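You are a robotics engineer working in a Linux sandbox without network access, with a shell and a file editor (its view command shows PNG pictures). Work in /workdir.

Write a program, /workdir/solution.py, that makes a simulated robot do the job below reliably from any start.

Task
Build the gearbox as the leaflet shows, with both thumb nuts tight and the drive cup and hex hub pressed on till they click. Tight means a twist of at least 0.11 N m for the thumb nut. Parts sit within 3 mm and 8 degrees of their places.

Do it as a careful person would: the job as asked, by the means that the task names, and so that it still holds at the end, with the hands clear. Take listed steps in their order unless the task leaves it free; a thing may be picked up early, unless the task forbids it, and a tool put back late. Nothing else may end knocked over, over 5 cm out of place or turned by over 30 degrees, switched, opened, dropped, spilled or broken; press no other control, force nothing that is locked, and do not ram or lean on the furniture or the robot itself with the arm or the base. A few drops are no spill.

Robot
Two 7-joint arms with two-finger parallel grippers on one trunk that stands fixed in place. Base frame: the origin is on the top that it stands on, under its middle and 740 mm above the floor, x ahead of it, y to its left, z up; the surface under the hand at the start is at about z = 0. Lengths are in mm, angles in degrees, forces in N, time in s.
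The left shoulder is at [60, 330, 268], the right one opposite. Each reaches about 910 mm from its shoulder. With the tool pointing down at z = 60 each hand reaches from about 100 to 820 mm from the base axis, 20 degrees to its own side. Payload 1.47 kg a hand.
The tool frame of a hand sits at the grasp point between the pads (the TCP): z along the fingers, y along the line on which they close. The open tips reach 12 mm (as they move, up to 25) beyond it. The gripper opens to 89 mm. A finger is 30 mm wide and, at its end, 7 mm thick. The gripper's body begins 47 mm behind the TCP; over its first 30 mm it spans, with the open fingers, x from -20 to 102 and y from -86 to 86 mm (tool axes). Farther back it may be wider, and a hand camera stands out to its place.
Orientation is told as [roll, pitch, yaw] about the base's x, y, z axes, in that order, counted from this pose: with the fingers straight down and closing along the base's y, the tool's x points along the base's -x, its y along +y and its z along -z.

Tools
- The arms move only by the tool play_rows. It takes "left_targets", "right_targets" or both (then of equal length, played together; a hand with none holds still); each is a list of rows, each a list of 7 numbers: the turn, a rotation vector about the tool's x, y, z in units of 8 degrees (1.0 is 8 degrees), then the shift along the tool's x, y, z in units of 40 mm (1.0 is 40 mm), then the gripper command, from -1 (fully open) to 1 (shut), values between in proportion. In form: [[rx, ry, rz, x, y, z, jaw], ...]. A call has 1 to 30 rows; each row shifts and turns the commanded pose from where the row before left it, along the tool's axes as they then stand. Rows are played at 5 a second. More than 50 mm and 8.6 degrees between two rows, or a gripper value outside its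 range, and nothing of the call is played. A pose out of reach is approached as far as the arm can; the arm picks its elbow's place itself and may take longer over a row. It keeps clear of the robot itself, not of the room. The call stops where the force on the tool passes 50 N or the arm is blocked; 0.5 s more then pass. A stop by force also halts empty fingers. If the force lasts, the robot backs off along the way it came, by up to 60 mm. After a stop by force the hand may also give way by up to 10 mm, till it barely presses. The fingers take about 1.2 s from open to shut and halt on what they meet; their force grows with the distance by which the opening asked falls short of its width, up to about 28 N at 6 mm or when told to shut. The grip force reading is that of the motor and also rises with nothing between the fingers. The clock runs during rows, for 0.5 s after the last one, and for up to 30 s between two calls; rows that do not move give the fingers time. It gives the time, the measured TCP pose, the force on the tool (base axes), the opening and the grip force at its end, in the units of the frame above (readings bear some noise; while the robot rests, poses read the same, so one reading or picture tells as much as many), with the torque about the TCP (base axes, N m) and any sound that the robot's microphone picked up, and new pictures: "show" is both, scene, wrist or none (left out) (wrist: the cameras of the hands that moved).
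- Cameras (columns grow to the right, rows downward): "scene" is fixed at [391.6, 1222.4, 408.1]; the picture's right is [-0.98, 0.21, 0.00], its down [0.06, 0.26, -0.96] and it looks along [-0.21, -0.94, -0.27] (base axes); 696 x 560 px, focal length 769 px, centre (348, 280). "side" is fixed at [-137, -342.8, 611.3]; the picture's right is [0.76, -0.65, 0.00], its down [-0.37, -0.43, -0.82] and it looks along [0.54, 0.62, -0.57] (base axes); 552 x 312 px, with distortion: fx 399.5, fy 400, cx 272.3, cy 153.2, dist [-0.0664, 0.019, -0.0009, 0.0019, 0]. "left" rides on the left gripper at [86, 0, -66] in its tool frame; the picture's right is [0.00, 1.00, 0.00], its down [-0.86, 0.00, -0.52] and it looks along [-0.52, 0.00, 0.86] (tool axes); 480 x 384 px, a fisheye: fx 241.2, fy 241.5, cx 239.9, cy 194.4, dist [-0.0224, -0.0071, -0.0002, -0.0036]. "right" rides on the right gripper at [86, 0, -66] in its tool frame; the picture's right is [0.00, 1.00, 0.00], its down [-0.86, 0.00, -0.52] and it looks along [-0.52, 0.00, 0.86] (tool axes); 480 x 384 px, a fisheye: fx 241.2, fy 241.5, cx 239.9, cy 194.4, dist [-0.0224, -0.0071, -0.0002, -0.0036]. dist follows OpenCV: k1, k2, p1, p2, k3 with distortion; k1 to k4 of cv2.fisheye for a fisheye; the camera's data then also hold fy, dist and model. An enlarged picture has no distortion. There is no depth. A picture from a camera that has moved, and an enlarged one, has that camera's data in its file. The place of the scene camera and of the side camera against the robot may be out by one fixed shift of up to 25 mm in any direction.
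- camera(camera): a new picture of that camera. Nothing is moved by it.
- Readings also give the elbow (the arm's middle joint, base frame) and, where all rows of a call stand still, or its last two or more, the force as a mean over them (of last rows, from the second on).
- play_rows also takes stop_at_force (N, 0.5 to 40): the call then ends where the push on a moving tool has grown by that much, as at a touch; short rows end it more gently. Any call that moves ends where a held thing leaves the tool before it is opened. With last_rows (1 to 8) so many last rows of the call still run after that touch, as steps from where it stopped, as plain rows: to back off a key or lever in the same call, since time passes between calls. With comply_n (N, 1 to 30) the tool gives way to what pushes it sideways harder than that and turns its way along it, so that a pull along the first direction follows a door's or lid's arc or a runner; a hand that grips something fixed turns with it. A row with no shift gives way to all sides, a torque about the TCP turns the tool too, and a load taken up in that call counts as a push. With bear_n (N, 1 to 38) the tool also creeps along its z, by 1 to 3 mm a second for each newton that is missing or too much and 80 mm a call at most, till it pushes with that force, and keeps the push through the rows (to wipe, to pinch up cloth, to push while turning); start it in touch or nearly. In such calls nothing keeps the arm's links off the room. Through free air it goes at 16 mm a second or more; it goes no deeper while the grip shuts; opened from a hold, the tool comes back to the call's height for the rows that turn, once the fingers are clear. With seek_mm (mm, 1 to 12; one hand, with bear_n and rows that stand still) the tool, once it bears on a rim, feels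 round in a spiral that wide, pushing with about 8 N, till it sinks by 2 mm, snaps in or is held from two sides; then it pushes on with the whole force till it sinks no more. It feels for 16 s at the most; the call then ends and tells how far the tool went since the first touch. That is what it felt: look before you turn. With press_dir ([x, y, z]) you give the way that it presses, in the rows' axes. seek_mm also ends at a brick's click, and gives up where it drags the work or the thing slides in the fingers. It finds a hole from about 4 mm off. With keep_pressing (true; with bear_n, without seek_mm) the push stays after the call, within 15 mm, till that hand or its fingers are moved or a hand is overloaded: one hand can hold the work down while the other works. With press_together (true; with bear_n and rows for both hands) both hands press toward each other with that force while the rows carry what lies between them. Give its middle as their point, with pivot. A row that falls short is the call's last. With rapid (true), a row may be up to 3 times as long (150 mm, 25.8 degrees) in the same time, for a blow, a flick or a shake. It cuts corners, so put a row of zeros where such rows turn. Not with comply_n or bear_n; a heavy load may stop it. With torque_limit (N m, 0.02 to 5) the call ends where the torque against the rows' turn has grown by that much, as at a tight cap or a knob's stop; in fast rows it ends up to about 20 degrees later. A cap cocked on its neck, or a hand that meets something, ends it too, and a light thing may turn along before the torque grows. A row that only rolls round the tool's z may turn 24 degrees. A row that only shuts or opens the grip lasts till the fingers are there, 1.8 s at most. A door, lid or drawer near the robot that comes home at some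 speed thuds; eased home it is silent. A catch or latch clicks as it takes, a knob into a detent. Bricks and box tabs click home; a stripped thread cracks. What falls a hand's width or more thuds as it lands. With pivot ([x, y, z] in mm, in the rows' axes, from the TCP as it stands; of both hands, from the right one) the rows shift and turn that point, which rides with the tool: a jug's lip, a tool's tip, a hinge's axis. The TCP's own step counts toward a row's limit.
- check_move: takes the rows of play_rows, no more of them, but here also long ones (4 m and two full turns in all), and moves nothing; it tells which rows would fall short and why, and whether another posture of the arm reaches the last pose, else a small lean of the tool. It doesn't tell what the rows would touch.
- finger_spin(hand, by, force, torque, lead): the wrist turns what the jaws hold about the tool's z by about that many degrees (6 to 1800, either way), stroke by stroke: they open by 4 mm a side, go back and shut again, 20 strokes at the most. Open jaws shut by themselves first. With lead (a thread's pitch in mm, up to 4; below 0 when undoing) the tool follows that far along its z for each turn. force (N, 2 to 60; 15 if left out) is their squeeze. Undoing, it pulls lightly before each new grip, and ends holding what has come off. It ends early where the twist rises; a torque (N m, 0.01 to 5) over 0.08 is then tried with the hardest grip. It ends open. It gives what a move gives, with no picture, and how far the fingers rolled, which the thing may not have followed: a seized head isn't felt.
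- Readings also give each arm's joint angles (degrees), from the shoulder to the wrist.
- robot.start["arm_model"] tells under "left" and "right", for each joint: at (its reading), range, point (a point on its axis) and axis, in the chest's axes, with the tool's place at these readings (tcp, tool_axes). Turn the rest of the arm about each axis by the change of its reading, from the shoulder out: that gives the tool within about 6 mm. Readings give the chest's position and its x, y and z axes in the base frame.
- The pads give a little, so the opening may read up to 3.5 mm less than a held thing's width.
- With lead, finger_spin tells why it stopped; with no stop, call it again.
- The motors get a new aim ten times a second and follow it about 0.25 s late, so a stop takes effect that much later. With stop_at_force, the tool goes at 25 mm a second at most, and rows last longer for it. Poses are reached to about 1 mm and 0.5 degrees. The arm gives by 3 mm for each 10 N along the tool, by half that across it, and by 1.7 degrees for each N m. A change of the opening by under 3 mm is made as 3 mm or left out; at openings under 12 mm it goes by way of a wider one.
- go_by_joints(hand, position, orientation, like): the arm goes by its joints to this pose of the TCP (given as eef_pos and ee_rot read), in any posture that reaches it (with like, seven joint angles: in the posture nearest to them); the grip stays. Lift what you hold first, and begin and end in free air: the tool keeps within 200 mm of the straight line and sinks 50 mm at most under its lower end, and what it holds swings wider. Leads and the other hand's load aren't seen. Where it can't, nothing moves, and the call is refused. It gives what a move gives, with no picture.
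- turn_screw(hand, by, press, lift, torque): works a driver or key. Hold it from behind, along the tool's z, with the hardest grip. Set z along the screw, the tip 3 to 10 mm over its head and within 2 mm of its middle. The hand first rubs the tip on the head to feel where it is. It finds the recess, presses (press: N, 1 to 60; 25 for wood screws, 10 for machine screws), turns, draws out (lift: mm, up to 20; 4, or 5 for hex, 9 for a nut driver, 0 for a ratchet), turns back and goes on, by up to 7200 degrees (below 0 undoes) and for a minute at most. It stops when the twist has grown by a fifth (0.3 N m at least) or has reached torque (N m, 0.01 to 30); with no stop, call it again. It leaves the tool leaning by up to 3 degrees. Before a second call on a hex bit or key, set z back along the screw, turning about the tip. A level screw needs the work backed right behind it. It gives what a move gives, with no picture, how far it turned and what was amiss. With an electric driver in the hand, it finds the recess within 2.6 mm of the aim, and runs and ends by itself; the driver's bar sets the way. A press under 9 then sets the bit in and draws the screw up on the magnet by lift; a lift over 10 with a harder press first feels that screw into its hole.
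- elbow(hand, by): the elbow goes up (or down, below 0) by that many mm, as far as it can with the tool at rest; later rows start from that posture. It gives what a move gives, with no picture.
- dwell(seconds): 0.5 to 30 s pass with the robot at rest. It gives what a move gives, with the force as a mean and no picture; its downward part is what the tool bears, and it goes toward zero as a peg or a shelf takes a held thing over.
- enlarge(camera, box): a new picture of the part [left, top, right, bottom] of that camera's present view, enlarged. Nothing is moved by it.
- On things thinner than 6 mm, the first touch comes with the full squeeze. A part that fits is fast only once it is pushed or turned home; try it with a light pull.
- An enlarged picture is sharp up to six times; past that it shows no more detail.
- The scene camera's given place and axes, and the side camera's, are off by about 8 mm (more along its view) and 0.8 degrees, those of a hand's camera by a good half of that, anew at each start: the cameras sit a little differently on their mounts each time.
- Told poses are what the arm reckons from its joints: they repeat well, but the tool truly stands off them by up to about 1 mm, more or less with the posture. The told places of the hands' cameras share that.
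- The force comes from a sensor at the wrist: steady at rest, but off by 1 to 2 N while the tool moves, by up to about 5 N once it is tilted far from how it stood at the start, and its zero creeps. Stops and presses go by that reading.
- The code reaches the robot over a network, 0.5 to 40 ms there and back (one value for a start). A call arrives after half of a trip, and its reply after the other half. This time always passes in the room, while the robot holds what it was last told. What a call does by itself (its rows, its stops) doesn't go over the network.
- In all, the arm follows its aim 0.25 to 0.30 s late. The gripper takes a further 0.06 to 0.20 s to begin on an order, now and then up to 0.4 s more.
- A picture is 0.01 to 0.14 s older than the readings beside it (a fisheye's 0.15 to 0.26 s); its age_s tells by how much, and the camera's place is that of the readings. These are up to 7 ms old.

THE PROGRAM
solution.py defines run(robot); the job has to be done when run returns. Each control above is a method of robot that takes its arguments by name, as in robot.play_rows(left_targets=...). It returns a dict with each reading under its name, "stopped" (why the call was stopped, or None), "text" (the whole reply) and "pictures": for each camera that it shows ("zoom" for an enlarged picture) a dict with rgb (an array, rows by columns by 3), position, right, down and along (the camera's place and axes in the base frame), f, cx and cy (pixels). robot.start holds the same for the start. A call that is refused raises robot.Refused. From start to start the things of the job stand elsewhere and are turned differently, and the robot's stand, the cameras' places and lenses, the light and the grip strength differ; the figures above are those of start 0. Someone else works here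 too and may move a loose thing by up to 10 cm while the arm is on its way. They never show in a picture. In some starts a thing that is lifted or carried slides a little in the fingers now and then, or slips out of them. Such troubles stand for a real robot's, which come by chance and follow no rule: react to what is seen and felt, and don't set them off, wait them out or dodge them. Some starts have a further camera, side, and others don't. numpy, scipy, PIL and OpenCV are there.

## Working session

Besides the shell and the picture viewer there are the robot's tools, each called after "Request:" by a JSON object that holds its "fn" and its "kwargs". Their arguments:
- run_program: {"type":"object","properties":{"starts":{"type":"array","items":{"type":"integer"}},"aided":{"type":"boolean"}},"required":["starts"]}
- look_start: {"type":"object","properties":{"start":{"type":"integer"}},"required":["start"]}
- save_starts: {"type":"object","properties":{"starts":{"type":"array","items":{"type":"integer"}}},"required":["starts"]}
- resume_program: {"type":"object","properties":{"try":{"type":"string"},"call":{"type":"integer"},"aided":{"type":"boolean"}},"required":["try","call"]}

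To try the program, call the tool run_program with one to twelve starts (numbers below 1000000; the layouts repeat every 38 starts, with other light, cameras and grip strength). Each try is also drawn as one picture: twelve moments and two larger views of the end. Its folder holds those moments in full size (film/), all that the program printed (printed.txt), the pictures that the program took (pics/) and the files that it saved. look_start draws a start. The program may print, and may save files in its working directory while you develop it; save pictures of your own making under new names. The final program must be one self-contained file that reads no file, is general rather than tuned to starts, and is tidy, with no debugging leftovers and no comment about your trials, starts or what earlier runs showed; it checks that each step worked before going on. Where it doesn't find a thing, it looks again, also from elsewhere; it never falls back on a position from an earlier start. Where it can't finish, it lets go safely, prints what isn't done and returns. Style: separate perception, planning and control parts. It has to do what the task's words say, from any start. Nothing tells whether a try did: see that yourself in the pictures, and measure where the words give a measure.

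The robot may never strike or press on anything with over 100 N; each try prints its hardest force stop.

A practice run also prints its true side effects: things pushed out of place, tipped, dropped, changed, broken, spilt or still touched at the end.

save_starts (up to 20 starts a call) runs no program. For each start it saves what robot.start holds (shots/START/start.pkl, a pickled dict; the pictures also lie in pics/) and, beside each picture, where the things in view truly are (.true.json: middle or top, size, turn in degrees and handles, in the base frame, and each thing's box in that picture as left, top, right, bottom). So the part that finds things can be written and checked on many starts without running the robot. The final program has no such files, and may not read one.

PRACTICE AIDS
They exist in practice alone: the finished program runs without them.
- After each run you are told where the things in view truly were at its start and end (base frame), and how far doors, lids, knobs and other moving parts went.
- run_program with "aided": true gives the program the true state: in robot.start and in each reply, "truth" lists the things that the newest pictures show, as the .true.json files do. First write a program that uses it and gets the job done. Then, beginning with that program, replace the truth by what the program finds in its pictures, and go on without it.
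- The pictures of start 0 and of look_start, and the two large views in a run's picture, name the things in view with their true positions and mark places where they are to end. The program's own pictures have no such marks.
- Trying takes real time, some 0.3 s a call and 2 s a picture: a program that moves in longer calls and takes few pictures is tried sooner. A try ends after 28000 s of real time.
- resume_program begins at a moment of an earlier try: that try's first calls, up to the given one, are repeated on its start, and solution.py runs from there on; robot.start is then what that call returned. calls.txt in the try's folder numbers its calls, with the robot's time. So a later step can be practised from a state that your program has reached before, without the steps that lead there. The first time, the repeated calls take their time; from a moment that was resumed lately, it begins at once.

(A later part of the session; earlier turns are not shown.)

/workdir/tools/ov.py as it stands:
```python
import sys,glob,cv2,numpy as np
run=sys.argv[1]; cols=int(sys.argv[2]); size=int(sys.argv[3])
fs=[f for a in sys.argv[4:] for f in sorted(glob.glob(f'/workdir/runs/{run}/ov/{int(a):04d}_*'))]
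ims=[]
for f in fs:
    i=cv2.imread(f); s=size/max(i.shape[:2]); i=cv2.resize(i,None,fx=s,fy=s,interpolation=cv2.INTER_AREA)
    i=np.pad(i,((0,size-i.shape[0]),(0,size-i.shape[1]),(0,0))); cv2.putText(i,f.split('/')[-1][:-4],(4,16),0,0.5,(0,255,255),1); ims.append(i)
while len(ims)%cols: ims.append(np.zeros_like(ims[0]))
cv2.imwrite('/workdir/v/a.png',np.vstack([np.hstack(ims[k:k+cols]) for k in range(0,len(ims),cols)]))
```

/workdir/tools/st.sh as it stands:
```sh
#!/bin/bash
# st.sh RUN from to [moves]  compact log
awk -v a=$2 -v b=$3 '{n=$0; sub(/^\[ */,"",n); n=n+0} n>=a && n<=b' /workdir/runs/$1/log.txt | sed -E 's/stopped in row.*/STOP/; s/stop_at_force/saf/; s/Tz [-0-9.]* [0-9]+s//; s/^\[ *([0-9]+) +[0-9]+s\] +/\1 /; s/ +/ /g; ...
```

```bash
cd /workdir && grep "^\[ 340" runs/043_start245/log.txt | cut -c1-300; tools/st.sh 043_start250 68 78 1;  tools/st.sh 043_start250 118 400 | grep -v "measure base\|^[0-9]* load\|measure bearing rack"
```

```text
[ 340  1001s]     play_ r 6  [ 410.3 -325.9   98.1] [ 0.   0.4 53. ] w 12.9 F [0.2 0.1 0.3] Tz 0.01 7s stopped in row 5 (right hand): the held thing left the tool; the commanded pose is now the 
69 measure base l 0.67 [179.5 401.3 -0.1] t0.2 h-94.8 moved [-0.1 -0.7 -0.2]
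69 close_on the base left [188.2 464.8 43.8] lean 15 cost 1.3
70 play_ l 17 {'saf': 5} [188.2 465. 44.3] [-0.2 -15.1 -134.8] w 16.4 F [-0.1 -0.2 0.2] 
71 play_ l 1 [188.1 465.1 44.3] [0.3 -15. -134.9] w 4.9 F [-0.2 -0.2 0.2] 
72 play_ l 6 [187.8 465.3 119.4] [0.3 -14.9 -134.9] w 4.9 F [-0.1 -0.2 -0.8] 
73 go_by l [366.6 330.1 141.4] [0.2 -13.6 -147.9] w 0.0 F [-0.1 -0.1 -0.1] stopped (left hand): the held thing left the tool; the commanded 
74 PRINT bring the base within both hands' reach: the base left the fingers
75 play_ l 4 [426.1 352.3 182.8] [-0.2 -0.4 -159.9] w 0.0 F [-0.1 -0.3 -0.1] 
78 identify base l [354.4 256. ] 0.62 [363. 268. 0.1] t0.3 h-120.6 cpu 1
121 measure bearing l 0.84 [252.1 421.4 12.9] t0.2 h141.9 moved [-0.3 -0.1 -0. ]
124 close_on the bearing left [252. 421.3 44. ] lean 30 cost 1.5
135 lower middle bearing in the base True foot 8.7
139 seated middle bearing in the base None 0.30 [0. -0. 6.3] t0.1
143 seated middle bearing in the base 7.8 0.36 [-0.6 -0.2 7.8] t0.2
147 seated middle bearing in the base 8.16 0.43 [-0. -0. 8.2] t0.1
147 PRINT fit the middle bearing in the base: the middle bearing in the base does not stand in its place
151 identify bearing l [478.2 85. ] 0.07 - cpu 1
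152 identify bearing l [445.6 254.1] 0.14 - cpu 1
153 identify bearing l [451.3 359.8] 0.04 - cpu 1
154 identify bearing l [466.7 288.7] 0.05 - cpu 1
158 identify bearing l [364. 268.1] 0.84 [364.7 269.8 8.2] t16.4 h-106.8 cpu 6
163 measure bearing l 0.85 [302.5 453.2 12.9] t0.2 h149.0 moved [-3.2 -0.2 -0. ]
163 close_on the bearing left [302.4 453.2 40.8] lean 0 cost 0.8
174 lower middle bearing in the base False foot 12.4
174 PRINT the middle bearing in the base did not go in
184 identify bearing l [364.7 267.5] 0.77 [366.9 268.7 9.4] t4.2 h0.1 cpu 1
200 lower middle bearing in the base False foot 12.1
200 PRINT the middle bearing in the base did not go in
206 identify bearing l [366.9 267.4] 0.76 [364.8 269. 9.9] t4.4 h-0.0 cpu 1
228 lower middle bearing in the base False foot 11.7
228 PRINT the middle bearing in the base did not go in
241 measure bearing l 0.79 [261.8 462.3 12.9] t0.3 h146.1 moved [-3.3 -0.8 -0. ]
241 close_on the bearing left [261.8 462.2 40.8] lean 0 cost 0.9
256 lower middle bearing in the base False foot 13.3
256 PRINT the middle bearing in the base did not go in
284 measure bearing l 0.82 [311.1 494.4 12.9] t0.1 h126.3 moved [-4.4 0.1 0. ]
284 close_on the bearing left [321.5 488.4 40.9] lean 0 cost 0.5
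295 lower middle bearing in the base False foot 11.8
295 PRINT the middle bearing in the base did not go in
301 identify bearing l [373.9 266. ] 0.78 [372.6 266.1 7.4] t2.2 h0.0 cpu 1
317 lower middle bearing in the base False foot 11.4
317 PRINT the middle bearing in the base did not go in
320 PRINT fit the middle bearing in the base: the bearing left the fingers
324 identify bearing l [428.4 279.3] 0.81 [425.1 276.6 -0. ] t0.1 h0.0 cpu 1
329 measure bearing l 0.77 [425.1 276.5 -0. ] t0.0 h-108.1 moved [0. -0.1 -0. ]
329 close_on the bearing left [425.2 276.4 31.1] lean 30 cost 6.8
341 PRINT fit the middle bearing in the base: the bearing left the fingers
345 identify bearing l [382.9 264.4] 0.55 [388.7 272.6 10. ] t0.1 h-0.0 cpu 2
346 identify bearing l [465.5 181.8] 0.03 - cpu 1
347 identify bearing l [484.8 174.1] 0.05 - cpu 1
348 identify bearing l [479. 78.] 0.02 - cpu 1
352 measure bearing l 0.84 [388.1 271. 12. ] t10.2 h45.8 moved [-0.6 -1.6 2. ]
355 measure bearing l 0.78 [386.7 272.5 12.4] t10.8 h39.2 moved [-1.4 1.5 0.5]
355 close_on the bearing left [391.1 276.1 43. ] lean 19 cost 1.7
367 lower middle bearing in the base False foot 12.9
367 PRINT the middle bearing in the base did not go in
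373 identify bearing l [379.7 265.1] 0.75 [379.7 265.2 4.9] t0.2 h0.0 cpu 1
383 seated middle bearing in the base 4.95 0.85 [-0.1 -0. 4.9] t0.3
383 DONE fit the middle bearing in the base
383 STEP fit the OUT bearing in the base
387 measure bearing l 0.81 [358.7 20.8 0. ] t0.1 h-153.8 moved [-1.1 0.4 -0.7]
387 close_on the bearing left [358.7 20.8 27.9] lean 0 cost 0.6
396 lower OUT bearing in the base True foot 7.2
400 seated OUT bearing in the base 4.84 0.82 [0. -0. 4.8] t0.4
400 DONE fit the OUT bearing in the base
400 STEP fit the input gear
```

```bash
cd /workdir && tools/st.sh 043_start250 126 147 1 | cut -c1-120; python tools/ov.py 043_start250 4 330 139 143 147 158 184 206 301 383
```

```text
126 play_ l 1 [251.2 421.2 43.9] [0.1 -29.7 179.9] w 21.2 F [-0.5 -0.2 0.5] 
127 play_ l 6 [251.2 420.8 118.7] [0.1 -29.7 179.9] w 21.2 F [-0.2 -0.2 0.2] 
128 go_by l [364.2 310.1 116.1] [-0.3 -30. -89.7] w 21.2 F [-0.4 -0.3 0.1] 
130 load bearing 0.74 raw/used [0.4 0.2 -0.2] [0.1 0.1 0.1] 0.2
131 measure base l 0.64 [364.3 267.6 -0. ] t0.5 h-120.3 moved [0.9 -0.1 -0.2]
132 play_ l 3 [364. 266.9 116.6] [0.5 -29.7 -90.3] w 21.2 F [-0.5 -0.2 0. ] 
133 play_ l 16 {'saf': 4.0} [364.5 266.9 44. ] [0.5 -29.7 -90.3] w 21.2 F [-0.2 -0.2 0.1] 
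134 play_ l 4 {'saf': 4.0} [364.3 266.8 40.7] [0.5 -29.7 -90.3] w 21.2 F [-0.3 -0.4 -0.1] STOP
135 play_ l 3 {'saf': 6.0} [364.8 266.9 39.8] [0.5 -29.7 -90.3] w 21.2 F [-0.3 -0.6 -0.1] STOP
135 lower middle bearing in the base True foot 8.7
136 play_ l 1 [364.8 266.9 39.8] [0.5 -29.7 -90.3] w 29.2 F [-0.3 -0.6 0.2] 
137 play_ l 6 [364.2 267.2 115. ] [0.5 -29.7 -90.3] w 29.2 F [-0.3 -0.5 0.1] 
138 measure base l 0.59 [365.2 267.5 0.2] t0.3 h-120.4 moved [0.9 -0.2 0.2]
139 seated middle bearing in the base None 0.30 [0. -0. 6.3] t0.1
140 go_by l [376. 264. 105.4] [0. 0.1 159.9] w 29.2 F [-0.2 -0.4 0.2] 
142 measure base l 0.64 [364. 267.8 0.2] t0.1 h-120.6 moved [-1.2 0.3 0. ]
143 seated middle bearing in the base 7.8 0.36 [-0.6 -0.2 7.8] t0.2
144 go_by l [355.5 259.6 105.2] [-0.2 0.1 40.1] w 29.2 F [-0.3 -0.2 0.3] 
146 measure base l 0.63 [364. 268.1 0. ] t0.0 h-120.5 moved [0. 0.3 -0.2]
147 seated middle bearing in the base 8.16 0.43 [-0. -0. 8.2] t0.1
147 PRINT fit the middle bearing in the base: the middle bearing in the base does not stand in its place
```

View /workdir/v/a.png

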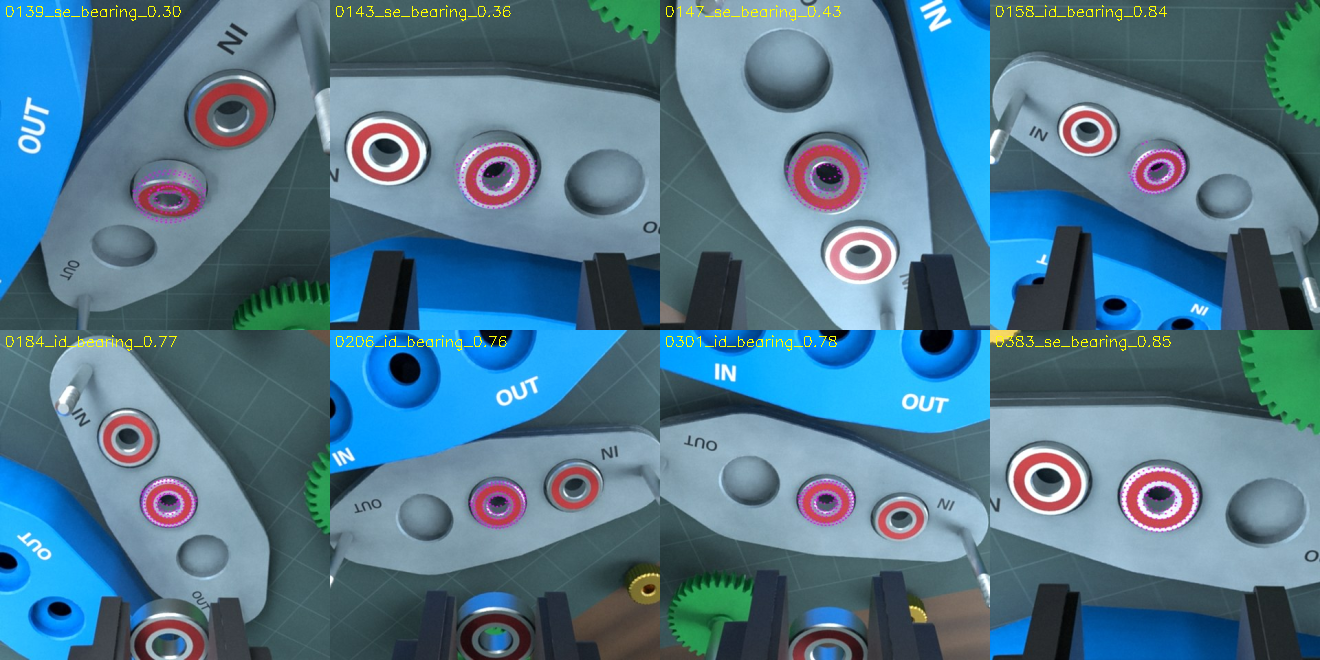

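```bash
cd /workdir && tools/st.sh 043_start265 1 520 | grep -i "cup\|PRINT\|hub" | grep -v "close_on" | head -60
```

```text
49 identify drive cup r [269.1 -0.4] 0.61 [254.5 1.6 7.8] t90.0 h-7.9 cpu 1
55 identify hex hub r [359. 202.8] 0.15 - cpu 1
56 identify hex hub r [396.2 167.7] 0.31 - cpu 0
57 identify hex hub r [292.6 210.6] 0.15 - cpu 0
58 identify hex hub r [417.6 1.6] 0.52 [407.2 16.2 7.9] t87.9 h-55.2 cpu 0
76 identify hex hub l [329.7 200.8] 0.16 - cpu 0
77 identify hex hub l [362.9 192.9] 0.19 - cpu 0
78 identify hex hub l [282.8 171.4] 0.06 - cpu 0
79 identify hex hub l [398.1 161.7] 0.25 - cpu 0
90 identify hex hub r [404.8 -3.6] 0.52 [405.6 16.3 7.9] t88.2 h-56.7 cpu 1
91 identify hex hub r [265. -15.3] 0.57 [253.3 2.1 7.9] t88.0 h-12.1 cpu 0
212 PRINT fit the cluster gear: the fingers shut to 0.0 mm on the cluster gear
220 PRINT fit the cluster gear: the cluster gear is not where it was
280 PRINT fit the IN thumb nut: the thumb nut left the fingers
293 PRINT fit the IN thumb nut: the thumb nut is not where it was
362 PRINT fit the OUT thumb nut: the thumb nut is not where it was
461 STEP fit the drive cup
465 measure drive cup l 0.62 [253.8 2.4 7.9] t90.1 h-9.0 moved [-0.7 0.9 0.1]
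465 PRINT fit the drive cup: neither hand can get at the drive cup
468 measure drive cup l 0.35 [253.7 1.3 7.8] t89.9 h-5.7 moved [-0.1 -1.1 -0. ]
469 PRINT fit the drive cup: the drive cup is not where it was
476 identify drive cup l [374.8 29.1] 0.78 [375. 31.9 69.5] t175.7 h-120.9 cpu 4
480 measure drive cup l 0.20 [369.9 20.5 69. ] t179.8 h-131.6 moved [-5.2 -11.4 -0.5]
482 identify drive cup l [357.1 -18.5] 0.14 - cpu 2
483 identify drive cup l [342. -9.1] 0.16 - cpu 2
483 PRINT fit the drive cup: the drive cup is not where it was
490 identify drive cup l [374.8 29.1] 0.22 - cpu 15
494 identify drive cup l [374.8 29.1] 0.13 - cpu 14
501 identify drive cup r [374.8 29.1] 0.00 - cpu 4
507 identify drive cup l [374.8 29.1] 0.12 - cpu 10
513 identify drive cup r [374.8 29.1] 0.00 - cpu 1
517 identify drive cup r [374.8 29.1] 0.40 [372.2 34.9 79. ] t179.9 h-127.7 cpu 3
```

```bash
cd /workdir && tools/st.sh 043_start265 461 482 1 | cut -c1-110;  python tools/ov.py 043_start265 4 300 58 91 465 468 476 480
```

```text
461 seated OUT bearing in the cover 37.18 0.86 [-0.1 -0.1 37.2] t0.3
461 DONE fit the OUT bearing in the cover
461 STEP fit the drive cup
462 go_by l [306.6 -3. 122.5] [-13.8 -4.5 114.6] w 29.1 F [-0.4 0.2 -0.3] 
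463 go_by l [283.3 5.8 113.5] [0.1 0.3 -159.8] w 29.1 F [-0.1 0.1 0.1] 
465 measure drive cup l 0.62 [253.8 2.4 7.9] t90.1 h-9.0 moved [-0.7 0.9 0.1]
465 PRINT fit the drive cup: neither hand can get at the drive cup
466 go_by l [250.5 -6. 113. ] [0. -0.3 20.1] w 29.1 F [0.2 0.5 -0.1] 
468 measure drive cup l 0.35 [253.7 1.3 7.8] t89.9 h-5.7 moved [-0.1 -1.1 -0. ]
469 PRINT fit the drive cup: the drive cup is not where it was
470 go_by l [256. -63. 182.4] [-0.1 -0.1 80. ] w 29.1 F [-0.1 0.3 0. ] 
473 go_by l [297.7 12.8 131.3] [0.1 -0.1 -159.8] w 29.1 F [0.1 0.5 0. ] 
476 identify drive cup l [374.8 29.1] 0.78 [375. 31.9 69.5] t175.7 h-120.9 cpu 4
477 play_ l 1 [297.5 12.7 131.1] [0.1 -0.1 -160. ] w 29.1 F [0.2 0.4 0. ] 
478 go_by l [365. 14.6 150.4] [0.1 -25.6 60. ] w 29.1 F [-0.6 0.2 -0.4] 
480 measure drive cup l 0.20 [369.9 20.5 69. ] t179.8 h-131.6 moved [-5.2 -11.4 -0.5]
482 identify drive cup l [357.1 -18.5] 0.14 - cpu 2
```

View /workdir/v/a.png

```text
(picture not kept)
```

```bash
cd /workdir && cat src/25_chart.py; sed -n '/^def colour_share/,/^def [a-z_]*(/p;/^def recognise/,$p' src/20_view.py; cat tools/rp.sh; head -50 tools/replay.py
```

```text
class Chart:
    """A wide picture laid flat on the bench, where things are spotted by their colour."""
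    CELL = 2.0

    def __init__(self, view):
        self.view, self.eye = view, view.eye
        x, y = np.meshgrid(np.arange(-60, 660, self.CELL), self.eye[1] + np.arange(-520, 520, self.CELL),
                           indexing="ij")
        self.points = np.dstack([x, y, 0 * x])
        pixels = view.project(self.points)
        self.rgb = view.sample(pixels)
        self.bench_grey = self.rgb.mean(axis=2).astype(np.uint8)
        self.seen = view.inside(pixels) & (np.linalg.norm(pixels - view.centre, axis=2) < view.focal[0])

    def discount(self, hull):
        """Keeps a big bright thing with this hull from counting as bench, against which small things stand out."""
        cells = (on_ray(self.eye, hull, 0.0) - self.points[0, 0])[:, 1::-1] / self.CELL
        cv2.fillConvexPoly(self.bench_grey, cv2.convexHull(cells.astype(np.int32)),
                           float(np.median(self.bench_grey[self.seen])))

    def spots(self, kind):
        """Points of the bench behind which a thing of this kind may show; the likeliest come first."""
        radius = max(solid.radius for solid in kind.plain.solids) / self.CELL
        around = cv2.medianBlur(self.bench_grey, 2 * int(np.clip(2.5 * radius, 14, 60)) + 1)
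        likeness = (self.seen * kind.colour.likeness(self.rgb, around)).astype(np.float32)
        patch = (cv2.GaussianBlur(likeness, (0, 0), 0.55 * radius)
                 - cv2.GaussianBlur(likeness, (0, 0), 1.4 * radius))
        peaks = (patch == ndimage.maximum_filter(patch, int(2 * radius) + 1)) & (patch > 0.06)
        return self.points[peaks][np.argsort(-patch[peaks])]

    def leaflets(self):
        """The poses of the leaflets, from the straight edges at which they stand on the bench."""
        back = int(np.searchsorted(self.points[:, 0, 0], 400))
        cool = np.log(self.rgb[back:, :, 1:].sum(axis=2) + 10)
        pale = self.rgb.min(axis=2) > 0.7 * self.rgb.max(axis=2)
        paper = (cool[4:] - cool[:-4] > 0.35) & (pale & self.seen)[back + 4:]
        paper = ndimage.binary_opening(paper, np.ones((1, 5)))
        columns = np.flatnonzero(paper.any(axis=0))
        front = self.points[back + 3 + paper.argmax(axis=0)[columns], columns, :2]
        poses = []
        while len(front) * self.CELL > 160:
            runs = []
            for slope in np.tan(np.radians(np.arange(-12, 12.5, 0.75))):
                offsets = front[:, 0] - slope * front[:, 1]
                near = np.abs(offsets - offsets[:, None]) < 3
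                line = front[near[near.sum(axis=1).argmax()]]
                runs += np.split(line, np.flatnonzero(np.diff(line[:, 1]) > 150) + 1)
            edge = max(runs, key=len)
            if len(edge) * self.CELL < 160:
                break
            near, far = sorted(edge[[0, -1], 1], key=lambda y: abs(y - self.eye[1]))
            middle = near + np.sign(far - near) * max(LEAFLET_WIDTH, abs(far - near)) / 2
            slope, offset = np.polyfit(edge[:, 1], edge[:, 0], 1)
            poses.append(shift(offset + slope * middle, middle)
                         @ turn("xz", (90, -np.degrees(np.arctan(slope)))))
            front = front[np.abs(front[:, 1] - middle) > LEAFLET_WIDTH / 2 + 10]
        return poses


def on_ray(eye, point, height):
    """Where the line of sight through a point passes this height."""
    return eye + (point - eye) * (height - eye[2]) / (point[..., 2:] - eye[2])


def colour_share(view, kind, where):
    """The share of a part's widest piece that shows in the part's colour, if it has this pose."""
    solid = max(kind.plain.solids, key=lambda solid: solid.radius ** 2 * (solid.top - solid.foot))
    inner = np.array([solid.rim(solid.foot + share * (solid.top - solid.foot), 0.3 * solid.radius)[:, :3]
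                      for share in (0.2, 0.5, 0.8)])
    rgb = view.sample(view.project(apply(where, inner)))
    return float(kind.colour.likeness(rgb, np.median(view.rgb.mean(axis=2))).mean())


def best_of(fits):
def recognise(view, kind, guesses, reach, doubt, blockers):
    """The best fit of a part within reach of any guess, along the first two axes of the doubt."""
    plane = doubt.axes.T[:2]
    roughs = sweep(view, kind.plain, guesses, reach, np.clip(kind.shape.size / 30, 0.6, 1.5), blockers, plane)
    detailed = kind.round and kind.period > 0
    if detailed:
        phases = [turn("z", angle) for angle in np.arange(0, kind.period, min(kind.period / 3, 20))]
        roughs = [fit for rough in rivals(kind, roughs, 8, 0)
                  for fit in sweep(view, kind.shape, [rough.pose @ phase for phase in phases], 4.0, 0.5,
                                   blockers, plane)[:1]]
        roughs.sort(key=lambda fit: -fit.score)
    fits = [fit_shape(view, kind.shape, rough.pose, doubt, blockers, detailed)
            for rough in list(rivals(kind, roughs, 3, 4 if detailed else 15))[:5]]
    return best_of(fits + [Fit(guesses[0], 0.0)])


def orientations(kind, tilts):
    """The tilts and yaws at which to try a part."""
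    if not kind.round:
        return [(0, yaw) for yaw in np.arange(0, kind.period or 360, 4)]
    return [(tilt, yaw) for tilt in tilts for yaw in (range(0, 360, 12) if tilt % 180 else (0,))]


cd /workdir; n=$1; shift; (python tools/replay.py $n 0 "$@" & python tools/replay.py $n 1 "$@"; wait)
"""replay.py OUT part runs...: replays the stored fits with the present solution.py;  replay.py cmp A B"""
import sys; sys.path.insert(0,'/workdir/tools')
if sys.argv[1]=='cmp':
    import pickle,glob,numpy as np
    A,B=({k:v for f in glob.glob(f'/tmp/rp_{n}_*.pkl') for k,v in pickle.load(open(f,'rb')).items()} for n in sys.argv[2:4])
    by={}
    for k in sorted(A):
        if k not in B: continue
        (n,a,p),(_,b,q)=A[k],B[k]; d=np.linalg.norm(p-q) if p is not None and q is not None else (0 if p is q else 99)
        if a>0.4: by.setdefault(n,[]).append((a,b))
        if (a>0.4)!=(b>0.4) or (a>0.4 and (abs(a-b)>0.13 or d>1.5)): print(k,n,f'{a:.2f}->{b:.2f} d={d:.1f}')
    for n,v in sorted(by.items()): v=np.array(v); print(n,len(v),'mean',v.mean(0).round(2),'p5',np.percentile(v,5,axis=0).round(2))
    sys.exit()
from pk import *
out={}; part=int(sys.argv[2]); fs=[f for r in sys.argv[3:] for f in files(r)][part::2]
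fits=[]; _r=S.recognise
def rec(*a,**k): fits.append(_r(*a,**k)); return fits[-1]
S.recognise=rec
for f in fs:
    tag=f[-6:-4]
    if tag not in ('id','me','lo','se'): continue
    d=get(f); E=eyes(d); h=d['hand']; key=f.split('runs/')[1].replace('/pk/','_')[:-4]; fits.clear()
    try:
        if tag=='id':
            t=E.identify(h,[KN[d['kind']]],d['point'],'ask' in sys.argv[1] and d['kind']=='bearing'); out[key]=('id '+d['kind'],t.score,S.apply(t.pose,t.kind.heart))
        if tag=='me':
            t=min((t for t in E.bench.things if t.kind.name==d['kind']),key=lambda t:S.distance(t.pose[:3,3],d['was'][:3,3])); t.pose=d['was']
            fit=E.measure(h,t)[1]; out[key]=('me '+d['kind'],fit.score,S.apply(fit.pose,t.kind.heart))
        if tag=='lo':
            P=E.check_load(h); out[key]=('lo '+d['arms'][h]['load'][0],S.best_of(fits).score,None if P is None else P[:3,3])
        if tag=='se':
            z=E.seated_height(h,SN[d['seat']]); out[key]=('se '+SN[d['seat']].kind.name,S.best_of(fits).score,None if z is None else np.array([z]))
    except Exception as e: print(key,repr(e)[:80])
pickle.dump(out,open(f'/tmp/rp_{sys.argv[1]}_{part}.pkl','wb'))
```

```bash
cd /workdir && ls && wc -l src/*.py && cat tools/b.sh && cat src/27_bench.py
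```

```text
old
pics
runs
shots
solution.py
src
start0
tools
v
   129 src/00_head.py
   264 src/10_solids.py
   194 src/15_kit.py
   145 src/17_body.py
   235 src/20_view.py
    64 src/25_chart.py
   158 src/27_bench.py
   322 src/30_eyes.py
   604 src/40_plan.py
   203 src/50_arm.py
   455 src/60_job.py
  2773 total
#!/bin/bash
# b.sh final | b.sh SKIP_NUTS UNTIL
cd /workdir
if [ "$1" = final ]; then cat src/*.py > solution.py
else cat src/*.py > solution.py; echo "SKIP_NUTS, UNTIL, DROP, SEED = $1, ${2:-0}, ${3:-0}, ${4:-0}" >> solution.py; cat tools/dev_tail.py >> solution.py; fi
python -c "import solution"; date
SURE, CERTAIN = 0.4, 0.56
KIT_LENGTH = 720.0


@dataclass(eq=False)
class Thing:
    """A loose thing on the bench, and how well it matched the picture in which it was found."""
    kind: Kind
    pose: np.ndarray
    score: float = 1.0


class Bench:
    """What is known of the bench: the loose things, the leaflets, and what is built on the base."""

    def __init__(self):
        self.things, self.ghosts, self.leaflets = [], [], []
        self.built = {}
        self.assembly = BASE
        self.span = None

    @property
    def base(self):
        return next(iter(self.all(BASE)), None)

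    def all(self, kind):
        return [thing for thing in self.things if thing.kind is kind]

    def model(self, kind):
        """The kind as it now looks: the base bears what is built on it."""
        return self.assembly if kind is BASE else kind

    def heart(self, thing):
        return apply(thing.pose, self.model(thing.kind).heart)

    def missing(self, kind):
        return max(0, kind.count - len(self.all(kind)) - sum(seat.kind is kind for seat in self.built))

    def seat_heart(self, seat):
        return apply(self.base.pose @ seat.pose(), seat.kind.heart)

    def open_seats(self, kind):
        """The empty seats into which a part of this kind may have fallen."""
        return [seat for seat in [seat for seat in SEATS if seat not in self.built][:3] if seat.kind is kind]

    def build(self, seat, height):
        """Notes the height of the foot of the part in this seat, or with None that it is empty."""
        self.built = {other: z for other, z in {**self.built, seat: height}.items() if z is not None}
        stack = self.stack()
        self.assembly = replace(BASE, shape=stack, plain=stack, colour=(COVER if LID in self.built else BASE).colour)

    def adopt(self, seat):
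        """Notes a loose part as built in if it already stands in this seat, and tells whether one does."""
        for thing in self.all(seat.kind):
            found = inverse(self.base.pose @ seat.pose(0)) @ thing.pose
            centred = np.hypot(*found[:2, 3]) < (5 if seat in NUTS + CAPS else 2)
            if centred and seat.home - 11 < found[2, 3] < seat.highest and tilt_of(found) < 6:
                self.things.remove(thing)
                self.build(seat, seat.home)
                return True
        return False

    def stack(self, without=None):
        """The shape of the base with the parts on it; those that can lean or turn are not drawn."""
        left_out = [without] + LOWER_BEARINGS * (LID in self.built)
        return Stack([(BASE.shape, np.zeros(3), True)]
                     + [(seat.kind.plain, seat.pose(z)[:3, 3], seat.kind in (BEARING, COVER))
                        for seat, z in self.built.items() if seat not in left_out])

    def stretch(self):
        """From where to where along the bench the kit is known to lie."""
        ys = [self.heart(thing)[1] for thing in self.things] + list(self.span or ())
        return (min(ys), max(ys)) if ys else None

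    def note_span(self):
        self.span = self.stretch()

    def outlying(self, ys):
        """How far beyond the kit's known stretch these places lie."""
        low, high = self.stretch() or (-np.inf, np.inf)
        return np.maximum(low - ys, ys - high).clip(0)

    def may_hold_kit(self, ys):
        """Which of these places are near enough to the rest of the kit for a part of it to lie there."""
        low, high = self.stretch() or (0, 0)
        return self.outlying(ys) < max(KIT_LENGTH - (high - low), 200)

    def supports(self, kind, eye, point):
        """The heights on which a part that is seen along this line may rest."""
        if kind is BASE or not kind.sections:
            return [0.0]
        heights, floor = {0.0, RACK_SHOULDER * (kind is BEARING)}, 0.0
        for thing in self.things:
            if not thing.kind.round and thing.kind is not kind and tilt_of(thing.pose) < 5:
                for solid in self.model(thing.kind).plain.solids:
                    inset = solid.inset(apply(inverse(thing.pose), on_ray(eye, point, solid.top + 5)))
                    if solid.radius > 5.5 and inset > -6:
                        heights.add(solid.top)
                        floor = max(floor, solid.top * (inset > 10))
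        heights = {height for height in heights if height >= floor}
        for seat in SEATS if self.base else ():
            place, seen = (self.base.pose @ seat.pose())[:3, 3], on_ray(eye, point, seat.home + kind.heart[2])
            if seat.kind is kind and distance(seen, place) < 12 + kind.heart[2]:
                heights.add(seat.home)
        return sorted(heights, reverse=True)

    def misfit(self, kind, where):
        """How far a part at this pose would stick into something else, or float above everything."""
        points = apply(where, kind.flesh)
        return abs(np.max([-points[:, 2]] + [self.model(thing.kind).plain.depth(apply(inverse(thing.pose), points))
                                             for thing in self.things if thing.kind is not kind]))

    def buried(self, kind, where):
        """Whether a part at this pose would have its heart inside a nut or cap that is built in."""
        return any(seat.kind.plain.gap(apply(inverse(self.base.pose @ seat.pose(z)) @ where, kind.heart[None]))[0] < 0
                   for seat, z in self.built.items() if self.base and seat in NUTS + CAPS)

    def note(self, thing):
        """Notes a thing that was seen, and tells whether it is new. Where one proved false, it takes a better match."""
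        def are_there(things):
            return sum(distance(self.heart(other), self.heart(thing)) < thing.kind.shape.size
                       for other in things if other.kind is thing.kind)

        built = [Thing(seat.kind, self.base.pose @ seat.pose(z)) for seat, z in self.built.items() if self.base]
        new = thing.score > min(SURE + 0.06 * are_there(self.ghosts), CERTAIN) and not are_there(self.things + built)
        self.things += [thing] * new
        return new

    def forget(self, thing):
        self.things.remove(thing)
        self.ghosts.append(thing)

    def near(self, thing, kinds):
        """The other things of these kinds that stand close to a thing."""
        hull = apply(thing.pose, thing.kind.plain.hull)
        return [other for other in self.things if other.kind in kinds and other is not thing
                and Obstacle(other.kind.plain, other.pose).gap(hull, np.inf).min() < 25]

    def loose(self, *without):
        return [Obstacle(self.model(thing.kind).plain, thing.pose, 0.0 if thing.kind is BASE else 1.0)
                for thing in self.things if thing not in without]

    def furniture(self):
        return [Obstacle(LEAFLET, leaflet, 6.0) for leaflet in self.leaflets] + TRUNK

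    def unknown(self):
        """The room that the hands keep out of, since no picture has shown it to be empty."""
        far = 1500.0
        low, high = self.span or ((self.heart(self.base)[1] + way * 60 for way in (-1, 1)) if self.base else (0, 0))
        blocks = [((-far, high + 110, 0), (far, far, 145)), ((-far, -far, 0), (far, low - 160, 145)),
                  ((-far, -far, 0), (far, min(-455, low - 450), far)), ((735, -far, 0), (far, far, far))]
        if not self.span:
            blocks.append(((-far, -far, 0), (far, far, 70 if self.base else 145)))
        if not self.leaflets:
            blocks.append(((425, -far, 0), (far, far, 280)))
        return [Obstacle(Block(*corners)) for corners in blocks]
```

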